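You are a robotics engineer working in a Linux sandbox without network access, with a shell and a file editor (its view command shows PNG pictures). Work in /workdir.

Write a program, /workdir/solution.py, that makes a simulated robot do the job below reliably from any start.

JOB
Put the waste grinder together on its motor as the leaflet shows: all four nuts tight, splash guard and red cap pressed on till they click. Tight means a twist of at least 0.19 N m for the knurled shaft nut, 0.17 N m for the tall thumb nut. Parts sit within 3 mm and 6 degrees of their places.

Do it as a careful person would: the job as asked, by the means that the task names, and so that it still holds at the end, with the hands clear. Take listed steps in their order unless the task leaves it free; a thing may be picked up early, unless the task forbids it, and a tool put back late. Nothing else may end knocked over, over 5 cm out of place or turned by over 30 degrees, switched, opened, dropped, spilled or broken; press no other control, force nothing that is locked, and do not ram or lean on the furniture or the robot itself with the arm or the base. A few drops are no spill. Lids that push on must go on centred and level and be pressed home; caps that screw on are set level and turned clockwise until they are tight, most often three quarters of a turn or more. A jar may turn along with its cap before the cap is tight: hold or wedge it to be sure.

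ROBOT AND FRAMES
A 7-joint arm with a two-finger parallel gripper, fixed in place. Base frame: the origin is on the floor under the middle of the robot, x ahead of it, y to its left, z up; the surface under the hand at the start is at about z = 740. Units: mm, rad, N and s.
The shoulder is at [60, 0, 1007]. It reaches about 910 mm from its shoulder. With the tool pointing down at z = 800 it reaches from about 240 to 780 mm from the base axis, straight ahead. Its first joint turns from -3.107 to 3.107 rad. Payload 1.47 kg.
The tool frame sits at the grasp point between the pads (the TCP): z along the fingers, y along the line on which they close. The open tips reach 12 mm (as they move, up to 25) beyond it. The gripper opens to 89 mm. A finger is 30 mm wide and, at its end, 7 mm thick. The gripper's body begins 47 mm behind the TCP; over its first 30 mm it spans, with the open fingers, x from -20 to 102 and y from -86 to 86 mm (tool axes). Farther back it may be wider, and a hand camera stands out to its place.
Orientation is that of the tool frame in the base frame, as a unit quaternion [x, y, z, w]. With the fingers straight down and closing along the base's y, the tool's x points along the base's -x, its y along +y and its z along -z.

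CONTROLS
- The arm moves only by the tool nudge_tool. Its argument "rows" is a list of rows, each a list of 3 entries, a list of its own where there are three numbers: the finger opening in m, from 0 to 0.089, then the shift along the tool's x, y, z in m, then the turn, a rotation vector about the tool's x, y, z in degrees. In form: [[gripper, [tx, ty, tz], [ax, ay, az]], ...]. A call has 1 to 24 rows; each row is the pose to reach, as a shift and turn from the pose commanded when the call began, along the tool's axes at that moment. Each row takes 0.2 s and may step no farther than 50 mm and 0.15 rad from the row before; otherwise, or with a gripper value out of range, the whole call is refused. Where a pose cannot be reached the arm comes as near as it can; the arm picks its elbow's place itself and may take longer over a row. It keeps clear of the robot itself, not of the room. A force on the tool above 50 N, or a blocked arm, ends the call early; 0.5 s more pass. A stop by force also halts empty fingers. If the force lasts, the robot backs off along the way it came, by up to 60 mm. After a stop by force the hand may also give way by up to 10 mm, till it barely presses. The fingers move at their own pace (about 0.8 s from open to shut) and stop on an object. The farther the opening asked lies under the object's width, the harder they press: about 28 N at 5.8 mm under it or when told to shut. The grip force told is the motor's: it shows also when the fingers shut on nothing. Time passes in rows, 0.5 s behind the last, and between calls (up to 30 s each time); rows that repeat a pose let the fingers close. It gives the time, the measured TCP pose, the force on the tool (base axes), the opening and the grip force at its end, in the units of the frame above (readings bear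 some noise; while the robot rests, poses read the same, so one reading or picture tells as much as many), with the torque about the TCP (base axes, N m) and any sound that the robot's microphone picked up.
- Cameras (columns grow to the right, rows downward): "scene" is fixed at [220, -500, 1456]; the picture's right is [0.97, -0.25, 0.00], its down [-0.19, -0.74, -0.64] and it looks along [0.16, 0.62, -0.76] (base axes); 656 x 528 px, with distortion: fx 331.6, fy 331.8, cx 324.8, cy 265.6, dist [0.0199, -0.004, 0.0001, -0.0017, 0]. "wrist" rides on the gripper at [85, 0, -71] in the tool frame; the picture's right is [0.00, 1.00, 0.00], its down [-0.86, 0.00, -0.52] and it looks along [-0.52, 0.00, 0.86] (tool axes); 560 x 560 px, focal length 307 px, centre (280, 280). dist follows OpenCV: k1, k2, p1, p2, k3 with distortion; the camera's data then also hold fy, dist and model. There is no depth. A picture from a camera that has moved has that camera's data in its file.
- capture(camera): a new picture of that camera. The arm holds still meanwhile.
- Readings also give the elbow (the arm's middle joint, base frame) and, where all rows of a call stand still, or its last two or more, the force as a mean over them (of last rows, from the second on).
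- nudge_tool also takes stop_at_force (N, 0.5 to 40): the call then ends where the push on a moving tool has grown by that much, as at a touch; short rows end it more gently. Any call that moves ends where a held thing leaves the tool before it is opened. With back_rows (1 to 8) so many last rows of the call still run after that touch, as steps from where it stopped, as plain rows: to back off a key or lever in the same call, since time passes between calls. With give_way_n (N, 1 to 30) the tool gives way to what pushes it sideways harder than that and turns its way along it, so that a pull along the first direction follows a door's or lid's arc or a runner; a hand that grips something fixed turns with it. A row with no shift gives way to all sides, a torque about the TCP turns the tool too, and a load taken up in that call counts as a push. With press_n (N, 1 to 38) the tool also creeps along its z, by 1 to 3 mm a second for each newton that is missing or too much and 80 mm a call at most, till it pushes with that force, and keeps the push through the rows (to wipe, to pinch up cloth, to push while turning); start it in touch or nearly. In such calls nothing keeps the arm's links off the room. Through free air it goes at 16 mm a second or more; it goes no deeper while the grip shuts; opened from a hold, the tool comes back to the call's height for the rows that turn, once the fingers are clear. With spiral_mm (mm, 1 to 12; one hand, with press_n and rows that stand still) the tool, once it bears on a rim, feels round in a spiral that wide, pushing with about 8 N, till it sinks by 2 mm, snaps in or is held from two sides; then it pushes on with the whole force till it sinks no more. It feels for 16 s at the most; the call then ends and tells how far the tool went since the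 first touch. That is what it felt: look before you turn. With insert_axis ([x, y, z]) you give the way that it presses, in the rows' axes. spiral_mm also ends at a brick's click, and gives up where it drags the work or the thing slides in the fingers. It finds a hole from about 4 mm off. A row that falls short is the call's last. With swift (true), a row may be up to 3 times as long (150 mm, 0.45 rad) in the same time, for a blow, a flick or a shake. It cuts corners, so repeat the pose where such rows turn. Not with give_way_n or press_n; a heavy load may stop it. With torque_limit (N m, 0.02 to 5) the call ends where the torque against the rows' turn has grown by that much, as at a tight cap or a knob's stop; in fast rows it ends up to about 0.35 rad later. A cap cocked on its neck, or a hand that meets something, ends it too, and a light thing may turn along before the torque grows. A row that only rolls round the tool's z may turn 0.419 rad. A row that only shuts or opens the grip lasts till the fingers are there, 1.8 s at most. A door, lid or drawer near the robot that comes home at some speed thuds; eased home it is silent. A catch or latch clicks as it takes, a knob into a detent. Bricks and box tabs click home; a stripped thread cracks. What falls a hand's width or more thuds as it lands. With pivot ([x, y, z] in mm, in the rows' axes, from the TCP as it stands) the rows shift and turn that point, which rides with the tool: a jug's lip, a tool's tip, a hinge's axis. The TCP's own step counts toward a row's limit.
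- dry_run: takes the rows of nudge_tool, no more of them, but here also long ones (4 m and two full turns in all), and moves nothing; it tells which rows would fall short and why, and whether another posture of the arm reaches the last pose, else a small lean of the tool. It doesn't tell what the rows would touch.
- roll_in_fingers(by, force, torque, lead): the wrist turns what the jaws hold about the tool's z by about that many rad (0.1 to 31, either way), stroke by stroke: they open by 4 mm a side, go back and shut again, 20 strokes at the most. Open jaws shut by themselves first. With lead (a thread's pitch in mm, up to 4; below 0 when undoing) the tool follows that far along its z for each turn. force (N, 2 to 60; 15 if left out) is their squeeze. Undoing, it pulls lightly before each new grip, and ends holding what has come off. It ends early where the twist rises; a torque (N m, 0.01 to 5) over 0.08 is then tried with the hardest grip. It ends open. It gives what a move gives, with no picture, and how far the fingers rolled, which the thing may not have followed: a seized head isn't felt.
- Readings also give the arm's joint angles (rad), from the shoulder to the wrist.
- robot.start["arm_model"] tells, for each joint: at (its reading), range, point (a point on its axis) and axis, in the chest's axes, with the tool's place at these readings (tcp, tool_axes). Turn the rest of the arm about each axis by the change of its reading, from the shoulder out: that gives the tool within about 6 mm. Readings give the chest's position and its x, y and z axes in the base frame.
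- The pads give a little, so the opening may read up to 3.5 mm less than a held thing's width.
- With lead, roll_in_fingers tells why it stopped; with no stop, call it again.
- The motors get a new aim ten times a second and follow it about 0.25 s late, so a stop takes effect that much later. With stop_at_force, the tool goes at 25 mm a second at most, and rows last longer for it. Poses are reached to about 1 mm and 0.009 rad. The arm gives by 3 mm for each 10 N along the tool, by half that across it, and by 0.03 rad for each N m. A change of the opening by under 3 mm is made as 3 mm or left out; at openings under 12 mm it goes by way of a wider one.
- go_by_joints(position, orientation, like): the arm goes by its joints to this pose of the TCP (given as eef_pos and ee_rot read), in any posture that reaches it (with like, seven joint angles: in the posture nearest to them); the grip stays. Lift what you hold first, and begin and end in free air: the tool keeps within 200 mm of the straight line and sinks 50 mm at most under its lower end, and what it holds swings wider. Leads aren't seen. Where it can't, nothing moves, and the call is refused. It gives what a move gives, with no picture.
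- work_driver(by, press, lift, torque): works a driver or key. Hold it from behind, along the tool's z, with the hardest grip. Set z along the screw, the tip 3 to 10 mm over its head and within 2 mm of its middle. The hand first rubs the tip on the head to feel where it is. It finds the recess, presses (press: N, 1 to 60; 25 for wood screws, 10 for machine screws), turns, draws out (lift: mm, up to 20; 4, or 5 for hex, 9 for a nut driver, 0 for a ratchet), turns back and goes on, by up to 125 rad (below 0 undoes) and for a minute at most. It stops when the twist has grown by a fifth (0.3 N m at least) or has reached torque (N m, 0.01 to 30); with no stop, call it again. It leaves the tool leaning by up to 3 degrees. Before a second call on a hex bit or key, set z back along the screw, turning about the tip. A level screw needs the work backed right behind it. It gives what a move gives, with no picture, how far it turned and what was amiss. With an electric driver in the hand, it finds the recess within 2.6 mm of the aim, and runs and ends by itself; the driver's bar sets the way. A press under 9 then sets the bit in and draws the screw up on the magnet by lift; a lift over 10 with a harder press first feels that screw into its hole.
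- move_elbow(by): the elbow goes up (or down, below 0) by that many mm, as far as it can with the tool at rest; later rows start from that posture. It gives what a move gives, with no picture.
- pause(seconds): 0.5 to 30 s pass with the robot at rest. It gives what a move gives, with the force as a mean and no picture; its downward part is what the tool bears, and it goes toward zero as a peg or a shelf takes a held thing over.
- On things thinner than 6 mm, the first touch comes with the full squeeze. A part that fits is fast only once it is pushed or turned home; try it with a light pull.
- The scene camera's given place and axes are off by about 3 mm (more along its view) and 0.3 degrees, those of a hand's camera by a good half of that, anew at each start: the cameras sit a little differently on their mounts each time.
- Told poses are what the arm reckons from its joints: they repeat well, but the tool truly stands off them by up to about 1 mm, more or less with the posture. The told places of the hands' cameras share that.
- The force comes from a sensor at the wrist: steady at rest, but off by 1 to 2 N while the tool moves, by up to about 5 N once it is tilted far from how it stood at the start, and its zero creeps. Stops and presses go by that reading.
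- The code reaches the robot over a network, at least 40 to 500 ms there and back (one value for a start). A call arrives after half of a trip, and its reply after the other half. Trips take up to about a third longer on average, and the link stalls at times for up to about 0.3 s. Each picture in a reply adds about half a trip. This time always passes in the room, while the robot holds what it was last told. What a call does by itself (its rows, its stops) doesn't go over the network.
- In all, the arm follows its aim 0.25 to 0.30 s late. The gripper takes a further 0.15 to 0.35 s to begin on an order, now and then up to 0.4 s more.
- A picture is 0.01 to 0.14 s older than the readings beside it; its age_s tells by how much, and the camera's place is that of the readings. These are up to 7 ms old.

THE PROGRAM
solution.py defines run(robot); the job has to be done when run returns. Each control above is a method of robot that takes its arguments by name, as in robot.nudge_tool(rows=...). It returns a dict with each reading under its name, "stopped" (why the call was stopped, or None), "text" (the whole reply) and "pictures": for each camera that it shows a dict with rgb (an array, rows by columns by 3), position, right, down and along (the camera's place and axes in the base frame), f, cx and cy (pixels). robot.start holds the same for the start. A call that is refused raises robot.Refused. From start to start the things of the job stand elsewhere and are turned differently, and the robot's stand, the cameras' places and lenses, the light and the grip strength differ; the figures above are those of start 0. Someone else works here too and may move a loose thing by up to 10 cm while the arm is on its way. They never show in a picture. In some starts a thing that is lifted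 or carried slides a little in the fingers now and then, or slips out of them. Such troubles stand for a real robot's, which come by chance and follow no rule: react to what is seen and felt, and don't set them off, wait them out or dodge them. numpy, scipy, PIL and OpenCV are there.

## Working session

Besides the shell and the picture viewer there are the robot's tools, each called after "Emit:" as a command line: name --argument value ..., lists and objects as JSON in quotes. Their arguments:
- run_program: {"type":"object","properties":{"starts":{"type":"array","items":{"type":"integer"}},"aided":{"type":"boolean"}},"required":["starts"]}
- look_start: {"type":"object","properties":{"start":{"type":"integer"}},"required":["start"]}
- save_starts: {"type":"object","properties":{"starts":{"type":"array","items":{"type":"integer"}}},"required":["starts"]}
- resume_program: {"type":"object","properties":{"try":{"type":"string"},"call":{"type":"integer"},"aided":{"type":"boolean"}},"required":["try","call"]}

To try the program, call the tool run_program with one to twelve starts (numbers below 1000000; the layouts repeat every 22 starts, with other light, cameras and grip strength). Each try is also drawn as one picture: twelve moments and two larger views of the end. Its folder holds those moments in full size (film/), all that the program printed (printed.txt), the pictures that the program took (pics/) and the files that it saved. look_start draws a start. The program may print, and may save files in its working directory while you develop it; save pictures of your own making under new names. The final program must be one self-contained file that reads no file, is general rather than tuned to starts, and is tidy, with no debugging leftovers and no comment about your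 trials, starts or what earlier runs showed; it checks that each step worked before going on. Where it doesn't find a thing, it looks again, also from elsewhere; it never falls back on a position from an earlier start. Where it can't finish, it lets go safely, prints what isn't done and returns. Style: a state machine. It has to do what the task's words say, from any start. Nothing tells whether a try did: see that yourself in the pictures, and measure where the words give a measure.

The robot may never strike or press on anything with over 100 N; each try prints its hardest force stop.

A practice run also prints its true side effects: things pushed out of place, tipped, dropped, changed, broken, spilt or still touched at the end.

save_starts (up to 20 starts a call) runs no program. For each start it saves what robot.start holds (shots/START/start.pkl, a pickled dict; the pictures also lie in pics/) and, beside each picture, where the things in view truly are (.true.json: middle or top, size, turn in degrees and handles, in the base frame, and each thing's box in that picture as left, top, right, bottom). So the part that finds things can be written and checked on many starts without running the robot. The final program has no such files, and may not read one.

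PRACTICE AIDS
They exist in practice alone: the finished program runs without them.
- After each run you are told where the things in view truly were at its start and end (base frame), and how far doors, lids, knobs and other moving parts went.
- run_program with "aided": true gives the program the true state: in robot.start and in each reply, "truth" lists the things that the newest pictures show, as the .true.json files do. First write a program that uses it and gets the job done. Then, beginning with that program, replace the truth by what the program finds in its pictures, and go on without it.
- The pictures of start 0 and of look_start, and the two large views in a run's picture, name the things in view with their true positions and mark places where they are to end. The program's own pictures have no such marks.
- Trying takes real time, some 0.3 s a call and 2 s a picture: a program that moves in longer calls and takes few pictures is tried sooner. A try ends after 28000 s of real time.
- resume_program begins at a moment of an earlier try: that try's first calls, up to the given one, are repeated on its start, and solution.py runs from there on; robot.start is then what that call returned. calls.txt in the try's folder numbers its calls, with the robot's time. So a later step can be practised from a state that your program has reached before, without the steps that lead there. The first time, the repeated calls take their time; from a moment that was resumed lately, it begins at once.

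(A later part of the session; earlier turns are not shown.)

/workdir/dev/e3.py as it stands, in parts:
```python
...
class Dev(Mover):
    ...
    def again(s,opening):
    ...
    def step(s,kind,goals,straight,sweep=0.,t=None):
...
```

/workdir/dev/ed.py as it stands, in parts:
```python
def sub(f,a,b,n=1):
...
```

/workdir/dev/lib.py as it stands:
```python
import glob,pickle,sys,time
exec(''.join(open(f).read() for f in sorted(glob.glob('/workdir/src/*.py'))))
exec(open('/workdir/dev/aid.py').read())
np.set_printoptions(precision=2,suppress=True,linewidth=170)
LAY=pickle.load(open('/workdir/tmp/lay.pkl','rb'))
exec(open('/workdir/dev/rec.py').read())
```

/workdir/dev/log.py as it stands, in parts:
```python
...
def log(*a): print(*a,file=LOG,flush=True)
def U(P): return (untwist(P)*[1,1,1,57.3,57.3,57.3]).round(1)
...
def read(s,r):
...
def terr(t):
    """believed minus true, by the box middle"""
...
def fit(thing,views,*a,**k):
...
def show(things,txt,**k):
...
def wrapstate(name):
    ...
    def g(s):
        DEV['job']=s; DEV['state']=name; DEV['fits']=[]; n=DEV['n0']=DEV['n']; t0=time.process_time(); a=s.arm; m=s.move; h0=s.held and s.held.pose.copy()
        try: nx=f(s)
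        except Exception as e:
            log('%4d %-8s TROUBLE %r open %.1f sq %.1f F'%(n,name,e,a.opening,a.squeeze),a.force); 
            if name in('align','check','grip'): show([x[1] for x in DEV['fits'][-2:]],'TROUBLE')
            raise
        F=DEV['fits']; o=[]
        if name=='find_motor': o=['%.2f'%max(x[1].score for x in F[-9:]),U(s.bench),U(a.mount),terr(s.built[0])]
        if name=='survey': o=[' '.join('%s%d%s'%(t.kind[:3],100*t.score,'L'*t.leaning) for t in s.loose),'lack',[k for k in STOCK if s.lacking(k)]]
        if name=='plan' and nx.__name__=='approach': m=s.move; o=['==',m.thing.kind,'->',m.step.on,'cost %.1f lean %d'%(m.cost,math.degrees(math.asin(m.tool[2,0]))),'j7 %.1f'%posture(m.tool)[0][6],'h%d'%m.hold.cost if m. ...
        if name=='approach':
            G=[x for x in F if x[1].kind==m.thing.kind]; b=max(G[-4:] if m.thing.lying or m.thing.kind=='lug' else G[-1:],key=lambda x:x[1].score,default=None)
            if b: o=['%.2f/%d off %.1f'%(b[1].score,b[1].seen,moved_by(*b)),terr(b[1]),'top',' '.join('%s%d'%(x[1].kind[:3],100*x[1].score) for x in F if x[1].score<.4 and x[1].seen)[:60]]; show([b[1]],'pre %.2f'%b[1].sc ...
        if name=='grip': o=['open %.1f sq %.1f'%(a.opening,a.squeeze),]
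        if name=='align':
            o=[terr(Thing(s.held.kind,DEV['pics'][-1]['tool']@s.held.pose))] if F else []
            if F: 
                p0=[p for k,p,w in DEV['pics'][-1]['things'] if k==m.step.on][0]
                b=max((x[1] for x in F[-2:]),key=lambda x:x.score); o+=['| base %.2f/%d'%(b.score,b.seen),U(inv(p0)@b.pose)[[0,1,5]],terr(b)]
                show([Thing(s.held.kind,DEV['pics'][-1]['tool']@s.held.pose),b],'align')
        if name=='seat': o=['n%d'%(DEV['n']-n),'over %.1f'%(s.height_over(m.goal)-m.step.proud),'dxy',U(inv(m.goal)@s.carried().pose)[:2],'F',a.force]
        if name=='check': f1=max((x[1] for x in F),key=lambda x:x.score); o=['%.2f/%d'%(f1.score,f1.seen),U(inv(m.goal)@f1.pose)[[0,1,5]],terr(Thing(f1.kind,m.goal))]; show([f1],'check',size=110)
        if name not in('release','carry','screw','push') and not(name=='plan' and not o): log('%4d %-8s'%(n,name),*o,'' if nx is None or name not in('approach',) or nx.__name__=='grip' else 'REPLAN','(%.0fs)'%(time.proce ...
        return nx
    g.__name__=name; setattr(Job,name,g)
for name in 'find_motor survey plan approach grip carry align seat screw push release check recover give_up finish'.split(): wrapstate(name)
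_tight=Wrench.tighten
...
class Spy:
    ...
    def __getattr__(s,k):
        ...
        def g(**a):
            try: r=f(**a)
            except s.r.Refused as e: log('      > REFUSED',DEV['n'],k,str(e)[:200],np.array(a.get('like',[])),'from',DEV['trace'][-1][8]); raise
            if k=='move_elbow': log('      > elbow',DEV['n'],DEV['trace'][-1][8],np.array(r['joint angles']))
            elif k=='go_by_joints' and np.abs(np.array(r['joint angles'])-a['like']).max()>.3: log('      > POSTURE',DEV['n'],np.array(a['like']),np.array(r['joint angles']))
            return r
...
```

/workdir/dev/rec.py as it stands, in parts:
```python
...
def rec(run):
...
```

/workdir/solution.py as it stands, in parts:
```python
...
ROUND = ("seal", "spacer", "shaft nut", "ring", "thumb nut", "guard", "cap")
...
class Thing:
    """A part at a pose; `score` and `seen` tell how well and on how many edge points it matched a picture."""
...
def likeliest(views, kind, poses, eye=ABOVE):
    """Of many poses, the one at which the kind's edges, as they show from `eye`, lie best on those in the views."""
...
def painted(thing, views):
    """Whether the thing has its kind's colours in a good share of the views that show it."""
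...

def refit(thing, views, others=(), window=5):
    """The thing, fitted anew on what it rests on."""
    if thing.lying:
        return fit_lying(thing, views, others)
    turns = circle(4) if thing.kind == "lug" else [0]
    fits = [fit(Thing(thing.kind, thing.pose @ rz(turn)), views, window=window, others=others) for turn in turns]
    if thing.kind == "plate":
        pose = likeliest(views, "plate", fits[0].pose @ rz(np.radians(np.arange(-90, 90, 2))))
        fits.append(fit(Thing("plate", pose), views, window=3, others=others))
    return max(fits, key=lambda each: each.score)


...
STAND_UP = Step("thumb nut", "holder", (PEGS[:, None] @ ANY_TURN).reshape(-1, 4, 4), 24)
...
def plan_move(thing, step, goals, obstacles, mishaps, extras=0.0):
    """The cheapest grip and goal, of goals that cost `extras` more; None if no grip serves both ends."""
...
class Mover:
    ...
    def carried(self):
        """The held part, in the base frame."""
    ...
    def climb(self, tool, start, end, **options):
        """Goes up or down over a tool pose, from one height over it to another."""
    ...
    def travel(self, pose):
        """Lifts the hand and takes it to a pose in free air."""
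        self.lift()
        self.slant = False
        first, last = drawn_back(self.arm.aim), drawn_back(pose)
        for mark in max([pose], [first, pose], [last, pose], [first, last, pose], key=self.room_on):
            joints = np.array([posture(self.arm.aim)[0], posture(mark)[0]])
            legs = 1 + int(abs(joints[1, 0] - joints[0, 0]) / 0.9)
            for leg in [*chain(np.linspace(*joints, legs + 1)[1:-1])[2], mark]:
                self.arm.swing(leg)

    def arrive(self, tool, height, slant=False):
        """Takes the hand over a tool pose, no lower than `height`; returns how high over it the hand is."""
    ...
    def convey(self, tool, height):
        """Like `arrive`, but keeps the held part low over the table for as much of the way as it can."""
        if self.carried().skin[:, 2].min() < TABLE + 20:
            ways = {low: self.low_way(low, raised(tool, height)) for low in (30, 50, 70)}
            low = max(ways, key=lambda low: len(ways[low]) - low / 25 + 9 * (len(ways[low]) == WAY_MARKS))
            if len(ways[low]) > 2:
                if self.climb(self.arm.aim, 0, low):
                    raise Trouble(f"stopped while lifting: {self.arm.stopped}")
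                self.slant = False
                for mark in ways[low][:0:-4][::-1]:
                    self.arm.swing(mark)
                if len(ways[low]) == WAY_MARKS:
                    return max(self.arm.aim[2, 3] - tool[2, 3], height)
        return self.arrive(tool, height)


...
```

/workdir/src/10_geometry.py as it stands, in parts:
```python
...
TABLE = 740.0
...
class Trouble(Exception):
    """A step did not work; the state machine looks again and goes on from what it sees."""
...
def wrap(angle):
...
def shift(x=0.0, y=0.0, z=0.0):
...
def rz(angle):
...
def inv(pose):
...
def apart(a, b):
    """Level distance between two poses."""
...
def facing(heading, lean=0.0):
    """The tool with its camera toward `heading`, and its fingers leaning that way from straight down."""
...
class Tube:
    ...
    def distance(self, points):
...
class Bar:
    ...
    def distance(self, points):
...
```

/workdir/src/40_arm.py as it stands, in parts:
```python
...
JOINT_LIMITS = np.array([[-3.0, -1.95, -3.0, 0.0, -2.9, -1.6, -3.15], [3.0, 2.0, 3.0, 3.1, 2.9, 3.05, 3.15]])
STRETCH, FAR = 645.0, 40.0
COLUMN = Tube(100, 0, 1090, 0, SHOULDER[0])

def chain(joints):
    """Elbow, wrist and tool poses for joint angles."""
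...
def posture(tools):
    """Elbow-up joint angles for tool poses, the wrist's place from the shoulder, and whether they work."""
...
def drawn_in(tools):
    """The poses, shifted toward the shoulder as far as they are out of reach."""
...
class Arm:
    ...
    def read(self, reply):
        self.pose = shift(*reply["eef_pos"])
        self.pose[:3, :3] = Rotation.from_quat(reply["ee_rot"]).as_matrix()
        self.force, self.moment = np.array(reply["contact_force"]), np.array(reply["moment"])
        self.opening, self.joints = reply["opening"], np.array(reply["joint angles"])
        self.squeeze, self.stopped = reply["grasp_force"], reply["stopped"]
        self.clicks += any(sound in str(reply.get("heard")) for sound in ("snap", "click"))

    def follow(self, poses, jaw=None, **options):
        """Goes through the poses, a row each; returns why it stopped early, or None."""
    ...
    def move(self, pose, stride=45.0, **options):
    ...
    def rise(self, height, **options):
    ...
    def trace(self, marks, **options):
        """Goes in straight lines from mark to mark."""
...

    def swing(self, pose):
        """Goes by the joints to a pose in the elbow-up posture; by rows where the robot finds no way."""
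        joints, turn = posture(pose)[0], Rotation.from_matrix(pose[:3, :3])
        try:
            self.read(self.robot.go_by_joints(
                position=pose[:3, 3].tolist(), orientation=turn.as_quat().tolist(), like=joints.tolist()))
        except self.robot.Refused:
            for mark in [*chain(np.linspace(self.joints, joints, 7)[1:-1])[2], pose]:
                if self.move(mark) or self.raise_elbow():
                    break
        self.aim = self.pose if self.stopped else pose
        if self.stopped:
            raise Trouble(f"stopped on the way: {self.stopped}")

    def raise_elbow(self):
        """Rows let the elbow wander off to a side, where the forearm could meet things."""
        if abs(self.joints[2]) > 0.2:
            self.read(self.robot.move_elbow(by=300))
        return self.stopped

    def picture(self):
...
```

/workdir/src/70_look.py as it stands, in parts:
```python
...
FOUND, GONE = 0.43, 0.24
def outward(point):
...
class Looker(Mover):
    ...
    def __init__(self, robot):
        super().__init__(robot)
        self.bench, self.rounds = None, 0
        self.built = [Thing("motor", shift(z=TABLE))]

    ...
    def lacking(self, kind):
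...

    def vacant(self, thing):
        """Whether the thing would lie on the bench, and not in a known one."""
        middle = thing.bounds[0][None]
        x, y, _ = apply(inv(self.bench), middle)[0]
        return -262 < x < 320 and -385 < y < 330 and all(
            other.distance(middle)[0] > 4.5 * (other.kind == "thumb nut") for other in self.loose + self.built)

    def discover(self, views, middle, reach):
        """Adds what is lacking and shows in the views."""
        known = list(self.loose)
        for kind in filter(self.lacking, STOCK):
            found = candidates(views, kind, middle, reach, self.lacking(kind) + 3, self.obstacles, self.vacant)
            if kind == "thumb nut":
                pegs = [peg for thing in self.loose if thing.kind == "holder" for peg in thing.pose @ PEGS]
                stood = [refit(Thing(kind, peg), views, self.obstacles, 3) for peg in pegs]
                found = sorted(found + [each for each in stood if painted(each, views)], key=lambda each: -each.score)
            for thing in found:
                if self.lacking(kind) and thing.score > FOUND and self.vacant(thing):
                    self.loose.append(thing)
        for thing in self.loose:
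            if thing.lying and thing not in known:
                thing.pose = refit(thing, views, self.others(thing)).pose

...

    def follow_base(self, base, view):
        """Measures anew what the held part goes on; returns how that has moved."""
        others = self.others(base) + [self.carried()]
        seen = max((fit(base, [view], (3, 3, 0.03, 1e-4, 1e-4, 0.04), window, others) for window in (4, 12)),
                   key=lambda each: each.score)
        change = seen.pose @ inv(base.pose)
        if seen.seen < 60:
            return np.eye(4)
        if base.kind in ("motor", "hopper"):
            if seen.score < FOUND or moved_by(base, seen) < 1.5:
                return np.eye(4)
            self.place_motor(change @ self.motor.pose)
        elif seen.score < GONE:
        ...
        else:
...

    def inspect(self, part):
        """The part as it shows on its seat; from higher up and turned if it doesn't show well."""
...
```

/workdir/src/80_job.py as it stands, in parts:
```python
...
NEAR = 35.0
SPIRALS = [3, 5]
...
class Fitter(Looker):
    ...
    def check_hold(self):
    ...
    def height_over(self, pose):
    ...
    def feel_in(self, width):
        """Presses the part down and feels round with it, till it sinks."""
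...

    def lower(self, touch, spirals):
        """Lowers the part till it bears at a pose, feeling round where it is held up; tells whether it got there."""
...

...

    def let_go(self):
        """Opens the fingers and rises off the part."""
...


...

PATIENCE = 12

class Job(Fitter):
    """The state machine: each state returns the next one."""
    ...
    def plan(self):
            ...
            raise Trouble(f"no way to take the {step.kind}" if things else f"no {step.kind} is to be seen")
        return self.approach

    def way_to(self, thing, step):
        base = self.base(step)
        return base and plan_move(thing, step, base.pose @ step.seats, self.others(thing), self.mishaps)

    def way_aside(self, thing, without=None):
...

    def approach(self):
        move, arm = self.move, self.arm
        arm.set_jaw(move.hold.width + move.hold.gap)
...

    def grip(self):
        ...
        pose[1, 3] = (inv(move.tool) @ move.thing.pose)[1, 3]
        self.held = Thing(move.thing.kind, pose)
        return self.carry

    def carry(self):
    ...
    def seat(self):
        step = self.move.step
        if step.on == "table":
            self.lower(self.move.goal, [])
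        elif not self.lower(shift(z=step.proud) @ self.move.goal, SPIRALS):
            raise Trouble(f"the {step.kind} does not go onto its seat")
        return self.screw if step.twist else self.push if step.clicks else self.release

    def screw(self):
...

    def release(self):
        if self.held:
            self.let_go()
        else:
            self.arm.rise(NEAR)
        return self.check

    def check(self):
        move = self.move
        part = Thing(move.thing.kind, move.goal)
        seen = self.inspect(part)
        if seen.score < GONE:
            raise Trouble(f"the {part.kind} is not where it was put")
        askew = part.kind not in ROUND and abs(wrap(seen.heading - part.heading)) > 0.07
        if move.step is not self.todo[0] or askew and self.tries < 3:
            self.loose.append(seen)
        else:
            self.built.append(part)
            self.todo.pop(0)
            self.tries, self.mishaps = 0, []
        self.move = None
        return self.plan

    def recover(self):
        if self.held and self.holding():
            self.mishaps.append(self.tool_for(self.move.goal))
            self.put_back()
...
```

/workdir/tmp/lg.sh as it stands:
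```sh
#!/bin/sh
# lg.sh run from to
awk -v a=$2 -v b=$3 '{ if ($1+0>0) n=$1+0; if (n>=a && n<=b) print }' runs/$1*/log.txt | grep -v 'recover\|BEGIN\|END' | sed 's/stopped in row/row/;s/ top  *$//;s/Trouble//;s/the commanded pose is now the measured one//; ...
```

```bash
cd /workdir && cp -r src tmp/src_029 && cat dev/ed.py && grep -n "def apart" -A4 src/10_geometry.py && cat > tmp/e1.py <<'E'
exec(open('/workdir/dev/ed.py').read())
# --- arm
sub('40','''STRETCH, FAR = 645.0, 40.0
''','''JOINT_STRIDES = np.array([0.05, 0.055, 0.1, 0.07, 0.1, 0.1, 0.13])
STRETCH, FAR = 645.0, 40.0
''')
sub('40','''        self.clicks += any(sound in str(reply.get("heard")) for sound in ("snap", "click"))
''','''        heard = str(reply.get("heard"))
        self.clicks += ("snap" in heard or "click" in heard) - ("pop" in heard)
''')
s=open('/workdir/src/40_arm.py').read()
a=s.index('    def swing(self, pose):'); b=s.index('    def raise_elbow')
s=s[:a]+'''    def swing(self, pose, gently=False):
        """Goes by the joints to a pose in the elbow-up posture; by rows if `gently`, or if the robot finds no way."""
        joints, turn = posture(pose)[0], Rotation.from_matrix(pose[:3, :3])
        if gently:
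            self.glide(pose, joints)
        if not gently or not self.stopped and np.abs(self.joints - joints).max() > 0.3:
            try:
                self.read(self.robot.go_by_joints(
                    position=pose[:3, 3].tolist(), orientation=turn.as_quat().tolist(), like=joints.tolist()))
            except self.robot.Refused:
                self.glide(pose, joints)
        self.aim = self.pose if self.stopped else pose
        if self.stopped:
            raise Trouble(f"stopped on the way: {self.stopped}")

    def glide(self, pose, joints):
        """Goes slowly to a pose, on the way that the joints would take."""
        count = 1 + int(np.linalg.norm((joints - self.joints) / JOINT_STRIDES))
        marks = [*chain(np.linspace(self.joints, joints, count + 1)[1:])[2][:-1], pose]
        for first in range(0, count, 16):
            if self.trace(marks[first:first + 16]) or self.raise_elbow():
                break

'''+s[b:]
open('/workdir/src/40_arm.py','w').write(s)
sub('60','                self.arm.swing(leg)','                self.arm.swing(leg, gently=bool(self.held))')
sub('60','                    self.arm.swing(mark)','                    self.arm.swing(mark, gently=True)')
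# --- find
sub('35','''def refit(thing, views, others=(), window=5):''','''def respin(thing, views, others):
    """The thing, fitted at the turn about its axis that suits the views best."""
    pose = likeliest(views, thing.kind, thing.pose @ rz(np.radians(np.arange(-90, 90, 2))))
    return fit(Thing(thing.kind, pose), views, window=3, others=others)


def refit(thing, views, others=(), window=5):''')
sub('35','''    if thing.kind == "plate":
        pose = likeliest(views, "plate", fits[0].pose @ rz(np.radians(np.arange(-90, 90, 2))))
        fits.append(fit(Thing("plate", pose), views, window=3, others=others))
''','''    if thing.kind in ("plate", "hopper"):
        fits.append(respin(fits[0], views, others))
''')
# --- look
sub('70','''        self.bench, self.rounds = None, 0
''','''        self.bench, self.rounds, self.strays = None, 0, []
''')
sub('70','''        """Adds what is lacking and shows in the views."""
''','''        """Adds what is lacking and shows in the views: on the table, on a peg or where a stray part was to go."""
''')
sub('70','''                found = sorted(found + [each for each in stood if painted(each, views)], key=lambda each: -each.score)
            for thing in found:
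                if self.lacking(kind) and thing.score > FOUND and self.vacant(thing):
''','''                found += [each for each in stood if painted(each, views)]
            strays = [refit(thing, views, self.obstacles) for thing in self.strays if thing.kind == kind]
            for thing in sorted(found + strays, key=lambda each: -each.score):
                if self.lacking(kind) and thing.score > FOUND and self.vacant(thing, thing in strays):
''')
sub('70','''    def vacant(self, thing):
        """Whether the thing would lie on the bench, and not in a known one."""
''','''    def vacant(self, thing, mounted=False):
        """Whether the thing would lie on the bench, and not in a known one; if `mounted`, not in one of its kind."""
''')
sub('70','''        return -262 < x < 320 and -385 < y < 330 and all(
            other.distance(middle)[0] > 4.5 * (other.kind == "thumb nut") for other in self.loose + self.built)
''','''        others = [other for other in self.loose + self.built if other.kind == thing.kind or not mounted]
        return -262 < x < 320 and -385 < y < 330 and all(
            other.distance(middle)[0] > 4.5 * (other.kind == "thumb nut") and apart(other.pose, thing.pose) > 3
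            for other in others)
''')
s=open('/workdir/src/70_look.py').read()
a=s.index('    def follow_base'); b=s.index('        if base.kind in ("motor", "hopper")')
s=s[:a]+'''    def follow_base(self, base, view):
        """Measures anew what a part goes on, unless it shows at a flat angle; returns how that has moved."""
        others = self.others(base) + ([self.carried()] if self.held else [])
        fits = [fit(base, [view], (3, 3, 0.03, 1e-4, 1e-4, 0.04), window, others) for window in (4, 10, 20)]
        if base.kind == "plate":
            fits.append(respin(fits[0], [view], others))
        seen = max(fits, key=lambda each: each.score)
        change = seen.pose @ inv(base.pose)
        if seen.seen < 60 or view.pose[2, 2] > -0.4:
            return np.eye(4)
'''+s[b:]
open('/workdir/src/70_look.py','w').write(s)
# --- job
s=open('/workdir/src/80_job.py').read()
a=s.index('    def lower(self'); b=s.index('    def let_go')
s=s[:a]+'''    def lower(self, touch, spirals, leeway=2.2):
        """Lowers the part till it bears at a pose, feeling round where it is held up; tells whether it got there.

        It may bear up to `leeway` early, as it does when it has slid in the fingers.
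        """
        rest = self.arm.force[2]
        for _ in range(7):
            before = self.height_over(touch)
            met = self.arm.rise(-before - 5, stop_at_force=5) or self.arm.force[2] > rest + 2
            self.check_hold()
            stuck = before - self.height_over(touch) < 1
            if self.height_over(touch) < (leeway if stuck else 2.2):
                return bool(met)
            if stuck:
                if not spirals:
                    break
                self.feel_in(spirals[0])
                spirals = spirals[1:]
                self.arm.rise(1)
        return False

    def press(self):
        """Pushes down harder and harder; tells whether the part has clicked."""
        start, clicks, rest = self.arm.aim, self.arm.clicks, self.arm.force[2]
        for depth in np.arange(2, 44, 2):
            if self.arm.follow([shift(z=-depth) @ start]) or self.arm.clicks > clicks or self.arm.force[2] - rest > 35:
                break
        self.arm.move(shift(z=self.arm.pose[2, 3] - start[2, 3]) @ start)
        return self.arm.clicks > clicks

'''+s[b:]
open('/workdir/src/80_job.py','w').write(s)
sub('80','PATIENCE = 12','PATIENCE = 20')
sub('80','''        return self.approach

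    def way_to(self, thing, step):
        base = self.base(step)
        return base and plan_move(thing, step, base.pose @ step.seats, self.others(thing), self.mishaps)
''','''        return self.size_up if self.move.step is STAND_UP else self.approach

    def way_to(self, thing, step):
        """A move to one of the step's seats that is free."""
        base, others = self.base(step), self.others(thing)
        seats = [seat for seat in (base.pose @ step.seats if base else ())
                 if all(apart(seat, other.pose) > 8 for other in others if other.kind == thing.kind)]
        return plan_move(thing, step, np.array(seats), others, self.mishaps) if seats else None
''')
sub('80','''    def approach(self):
''','''    def size_up(self):
        """Measures the holder from above, since the hand won't see it well with a nut held upright."""
        holder = self.base(STAND_UP)
        tool = drawn_in(shift(*holder.pose[:2, 3], TABLE + 110) @ facing(outward(holder.pose[:3, 3])))
        self.climb(tool, self.arrive(tool, 0), 0)
        self.move.goal = self.follow_base(holder, self.arm.picture()) @ self.move.goal
        return self.approach

    def approach(self):
''')
sub('80','''        self.held = Thing(move.thing.kind, pose)
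''','''        self.held = Thing(move.thing.kind, pose)
        self.strays = [Thing(move.thing.kind, shift(z=move.step.proud) @ move.goal)]
''')
sub('80','''        step = self.move.step
        if step.on == "table":
            self.lower(self.move.goal, [])
        elif not self.lower(shift(z=step.proud) @ self.move.goal, SPIRALS):
            raise Trouble(f"the {step.kind} does not go onto its seat")
        return self.screw if step.twist else self.push if step.clicks else self.release
''','''        step, clicks = self.move.step, self.arm.clicks
        spirals = [] if step.on == "table" else SPIRALS
        seated = self.lower(shift(z=step.proud) @ self.move.goal, spirals, 2.2 if step.twist else 6.5)
        if step.clicks and self.arm.clicks > clicks:
            return self.release
        if spirals and not seated:
            raise Trouble(f"the {step.kind} does not go onto its seat")
        return self.screw if step.twist else self.push if step.clicks else self.release
''')
s=open('/workdir/src/80_job.py').read()
a=s.index('    def release(self'); b=s.index('    def recover')
s=s[:a]+'''    def release(self):
        if self.held:
            self.let_go()
        else:
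            self.arm.rise(NEAR)
        return self.tick_off if self.move.step.twist or self.move.step.clicks else self.check

    def check(self):
        """Looks at a part that was left to rest; if it is askew, it will be set again."""
        part = Thing(self.move.thing.kind, self.move.goal)
        seen = self.inspect(part)
        if seen.score < GONE:
            raise Trouble(f"the {part.kind} is not where it was put")
        askew = part.kind not in ROUND and abs(wrap(seen.heading - part.heading)) > 0.07
        if self.move.step is self.todo[0] and not (askew and self.tries < PATIENCE / 2):
            return self.tick_off
        self.loose.append(seen)
        self.move, self.strays = None, []
        return self.plan

    def tick_off(self):
        self.built.append(Thing(self.todo.pop(0).kind, self.move.goal))
        self.move, self.strays, self.mishaps, self.tries = None, [], [], 0
        return self.plan

'''+s[b:]
open('/workdir/src/80_job.py','w').write(s)
E
python3 tmp/e1.py; sed -i "s/'find_motor survey plan approach/'find_motor survey plan size_up approach/; s/nx.__name__=='approach': m=s.move/nx.__name__ in('approach','size_up'): m=s.move/" dev/log.py
python3 - <<'E'
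s=open('/workdir/dev/log.py').read()
s=s.replace("        if name=='grip':","        if name=='size_up': b=max((x[1] for x in F),key=lambda x:x.score); o=['%.2f/%d'%(b.score,b.seen),U(inv(F[0][0].pose)@b.pose)[[0,1,5]],terr(b)]; show([b],'holder')\n        if name=='grip':")
s=s.replace("for x in F[-2:]),key=lambda x:x.score); o+=","for x in F),key=lambda x:x.score); o+=")
s=s.replace("b=max(G[-4:] if m.thing.lying or m.thing.kind=='lug' else G[-1:]","b=max(G[-4:] if m.thing.lying or m.thing.kind=='lug' else G[-2:] if m.thing.kind in('plate','hopper') else G[-1:]")
s=s.replace("if k=='move_elbow': log('      > elbow',DEV['n'],DEV['trace'][-1][8],np.array(r['joint angles']))","if k=='move_elbow': log('      > elbow',DEV['n'],DEV['trace'][-1][8][1:3],np.array(r['joint angles'])[1:3])")
s=s.replace("str(e)[:200],np.array(a.get('like',[])),'from',DEV['trace'][-1][8])","str(e)[:40])")
open('/workdir/dev/log.py','w').write(s)
E
./build.sh dev/aid.py dev/log.py; python3 -c "import ast;ast.parse(open('/workdir/solution.py').read())"; cat build.sh
```

```text
def sub(f,a,b,n=1):
    import glob
    f=glob.glob('/workdir/src/'+f+'*')[0] if f[0].isdigit() else f
    s=open(f).read(); assert s.count(a)>=1,(f,a); open(f,'w').write(s.replace(a,b) if n==0 else s.replace(a,b,n))
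91:def apart(a, b):
92-    """Level distance between two poses."""
93-    return float(np.linalg.norm(a[:2, 3] - b[:2, 3]))
94-
95-
#!/bin/sh
cd /workdir; cat src/*.py "$@" > solution.py
```

```bash
cd /workdir && python3 - <<'E'
exec(open('/workdir/dev/ed.py').read())
sub('70','''            other.distance(middle)[0] > 4.5 * (other.kind == "thumb nut") and apart(other.pose, thing.pose) > 3
            for other in others)
''','''            other.distance(middle)[0] > 4.5 * (other.kind == "thumb nut") for other in others)
''')
E
cat > dev/x2.py <<'E'

_tick=Job.tick_off
def tick(s):
    r=_tick(s)
    return None if len(s.built)>2 else r
Job.tick_off=tick
E
./build.sh dev/aid.py dev/log.py dev/x2.py
```

```text
(no output)
```

Emit:
run_program --starts '[55,58]' --aided true

```text
start 55: the program ran to its end; ended at 208 s after 96 calls; force stops 0; side effects: none; picture: runs/030_start55/film.png
truly, at the start (base frame, mm): shaft seal middle [321.0, 437.0, 744.0], turned 25.0 degrees; shaft spacer middle [500.0, 460.0, 745.0], turned -158.0 degrees; spinning plate middle [537.0, 351.0, 748.0], turned 39.0 degrees; swivel lug middle [168.0, 492.0, 746.0], turned -10.0 degrees; swivel lug middle [545.0, 177.0, 746.0], turned -65.0 degrees; grind ring middle [655.0, 487.0, 760.0], turned -35.0 degrees; grinder hopper middle [321.0, 768.0, 781.0], turned -160.0 degrees; knurled shaft nut middle [281.0, 539.0, 748.0], turned 123.0 degrees; tall thumb nut middle [216.0, 540.0, 750.0], turned -52.0 degrees; tall thumb nut middle [586.0, 248.0, 750.0], turned 146.0 degrees; tall thumb nut middle [362.0, 337.0, 751.0], turned -73.0 degrees; splash guard middle [120.0, 627.0, 748.0], turned -43.0 degrees; inlet cap middle [229.0, 480.0, 749.0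], turned 112.0 degrees; nut holder middle [462.0, 285.0, 751.0], turned -45.0 degrees; housing seal middle [607.0, 147.0, 743.0], turned -45.0 degrees; inlet elbow middle [690.0, 237.0, 755.0], turned -45.0 degrees
truly, at the end (base frame, mm): shaft seal middle [419.0, 560.0, 847.0], turned -15.0 degrees; shaft spacer middle [419.0, 560.0, 857.0], turned -83.0 degrees; swivel lug middle [168.0, 492.0, 746.0], turned -10.0 degrees; grind ring middle [655.0, 487.0, 760.0], turned -35.0 degrees; grinder hopper middle [321.0, 768.0, 781.0], turned -160.0 degrees; knurled shaft nut middle [281.0, 539.0, 748.0], turned 123.0 degrees; tall thumb nut middle [216.0, 540.0, 750.0], turned -52.0 degrees; splash guard middle [120.0, 627.0, 748.0], turned -43.0 degrees; inlet cap middle [229.0, 480.0, 749.0], turned 112.0 degrees; grinder motor middle [430.0, 571.0, 814.0], turned -45.0 degrees; leaflet middle [654.0, 792.0, 873.0], turned -45.0 degrees; resin cartridge middle [769.0, 324.0, 795.0], turned -45.0 degrees; inlet elbow middle [690.0, 237.0, 755.0], turned -45.0 degrees

start 58: the program ran to its end; ended at 160 s after 89 calls; force stops 0; side effects: none; picture: runs/030_start58/film.png
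truly, at the start (base frame, mm): shaft seal middle [82.0, 462.0, 744.0], turned -120.0 degrees; shaft spacer middle [226.0, 364.0, 745.0], turned -64.0 degrees; spinning plate middle [470.0, 309.0, 748.0], turned 142.0 degrees; swivel lug middle [488.0, 111.0, 746.0], turned -60.0 degrees; swivel lug middle [204.0, 462.0, 746.0], turned -32.0 degrees; grind ring middle [558.0, 420.0, 760.0], turned -50.0 degrees; grinder hopper middle [247.0, 722.0, 781.0], turned -132.0 degrees; knurled shaft nut middle [260.0, 438.0, 748.0], turned -139.0 degrees; tall thumb nut middle [312.0, 204.0, 751.0], turned -101.0 degrees; tall thumb nut middle [308.0, 343.0, 750.0], turned -101.0 degrees; tall thumb nut middle [635.0, 333.0, 750.0], turned -163.0 degrees; splash guard middle [158.0, 543.0, 748.0], turned 26.0 degrees; inlet cap middle [-6.0, 561.0, 749.0], turned 114.0 degrees; grinder motor middle [359.0, 500.0, 814.0], turned -45.0 degrees
truly, at the end (base frame, mm): shaft seal middle [348.0, 490.0, 847.0], turned -150.0 degrees; shaft spacer middle [348.0, 490.0, 857.0], turned -94.0 degrees; spinning plate middle [470.0, 309.0, 748.0], turned 142.0 degrees; swivel lug middle [488.0, 111.0, 746.0], turned -60.0 degrees; swivel lug middle [204.0, 462.0, 746.0], turned -32.0 degrees; grind ring middle [558.0, 420.0, 760.0], turned -50.0 degrees; grinder hopper middle [247.0, 722.0, 781.0], turned -132.0 degrees; knurled shaft nut middle [260.0, 438.0, 748.0], turned -139.0 degrees; tall thumb nut middle [312.0, 204.0, 751.0], turned -101.0 degrees; tall thumb nut middle [308.0, 343.0, 750.0], turned -101.0 degrees; tall thumb nut middle [635.0, 333.0, 750.0], turned -163.0 degrees; splash guard middle [158.0, 543.0, 748.0], turned 26.0 degrees; inlet cap middle [-6.0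, 561.0, 749.0], turned 114.0 degrees; grinder motor middle [359.0, 500.0, 814.0], turned -45.0 degrees; nut holder middle [391.0, 214.0, 751.0], turned -45.0 degrees; leaflet middle [594.0, 709.0, 873.0], turned -48.0 degrees
```

```bash
cd /workdir; tmp/lg.sh 030_start55 16 200 | cut -c1-130; sed -n '38,60p' runs/030_start55/calls.txt | tr '\n' ';'; python3 - <<'E'
exec(open('/workdir/dev/lib.py').read())
for r in ('030_start55','030_start58'):
    P,T=rec(r); print('max q3',max(abs(x[8][2]) for n,x in T.items() if n>20))
E
```

```text
 16 survey hop66 pla71 rin54 gua63 hol69 thu74 thu69 thu65 sea80 cap77 sha75 spa78 lug68 lug66 lack [] (28s)
 34 plan == seal -> motor cost 5.4 lean 0 j7 -0.8 
 34 approach 0.72/96 off 2.3 ERR[-1.3 1.4 0.5] top thu39 
 39 grip open 28.0 sq 7.4 
 47 align ERR[-0.1 1.7 0.4] | base 0.55/590 [0.1 0.1 0.1] ERR[-0.6 0.9 -0.0] yaw0.2 
 49 seat n1 over -0.1 dxy [-0.4 0.3] F [0.2 -0.5 0.6] 
 52 check 0.66/75 [-0.5 0.2 0 ] ERR[0.2 1.3 0.5] 
 53 plan == spacer -> motor cost 7.7 lean 8 j7 -2.4 
 53 approach 0.07/81 off 1.1 ERR[86.8 10.6 -0.0] top thu26 spa6 REPLAN 
 59 survey hop66 pla71 rin54 gua63 hol69 thu74 thu69 thu65 cap77 sha75 lug68 lug66 spa70 lack [] (4s)
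 78 plan == spacer -> motor cost 7.9 lean -8 j7 2.3 
 78 approach 0.66/80 off 1.8 ERR[-0.8 1.4 0.0]
 83 grip open 21.6 sq 28.0 
 > elbow 89 [0.84 0.2 ] [0.84 0.2 ]
 > 89 out of reach, approached as far as the arm can: row 1
 91 align ERR[0.2 1.1 1.0] | base 0.56/589 [-0.2 -0.1 -0.1] ERR[-0.6 0.5 -0.0] yaw0.1 
 93 seat n1 over 0.1 dxy [0 -0.2] F [-0.5 0 0.4] 
 96 check 0.73/59 [-0.2 -0.4 0 ] ERR[0.0 1.3 0.0] 
38 100.2 s capture;39 102.1 s nudge_tool;40 103.6 s nudge_tool;41 105.4 s nudge_tool;42 106.9 s nudge_tool;43 108.4 s nudge_tool;44 110.5 s nudge_tool;45 114.6 s nudge_tool;46 116.3 s nudge_tool;47 116.7 s capture;48 118.4 s nudge_tool;49 121.9 s nudge_tool;50 123.4 s nudge_tool;51 124.7 s nudge_tool;52 125.1 s capture;53 127.2 s nudge_tool;54 128.4 s nudge_tool;55 132.2 s go_by_joints;56 132.6 s capture;57 139.4 s nudge_tool;58 139.8 s capture;59 142.0 s nudge_tool;60 145.8 s go_by_joints;max q3 0.271
max q3 0.173
```

```bash
cd /workdir && ./build.sh dev/aid.py dev/log.py; rm -rf runs/02[0-6]_*/pics
```

```text
(no output)
```

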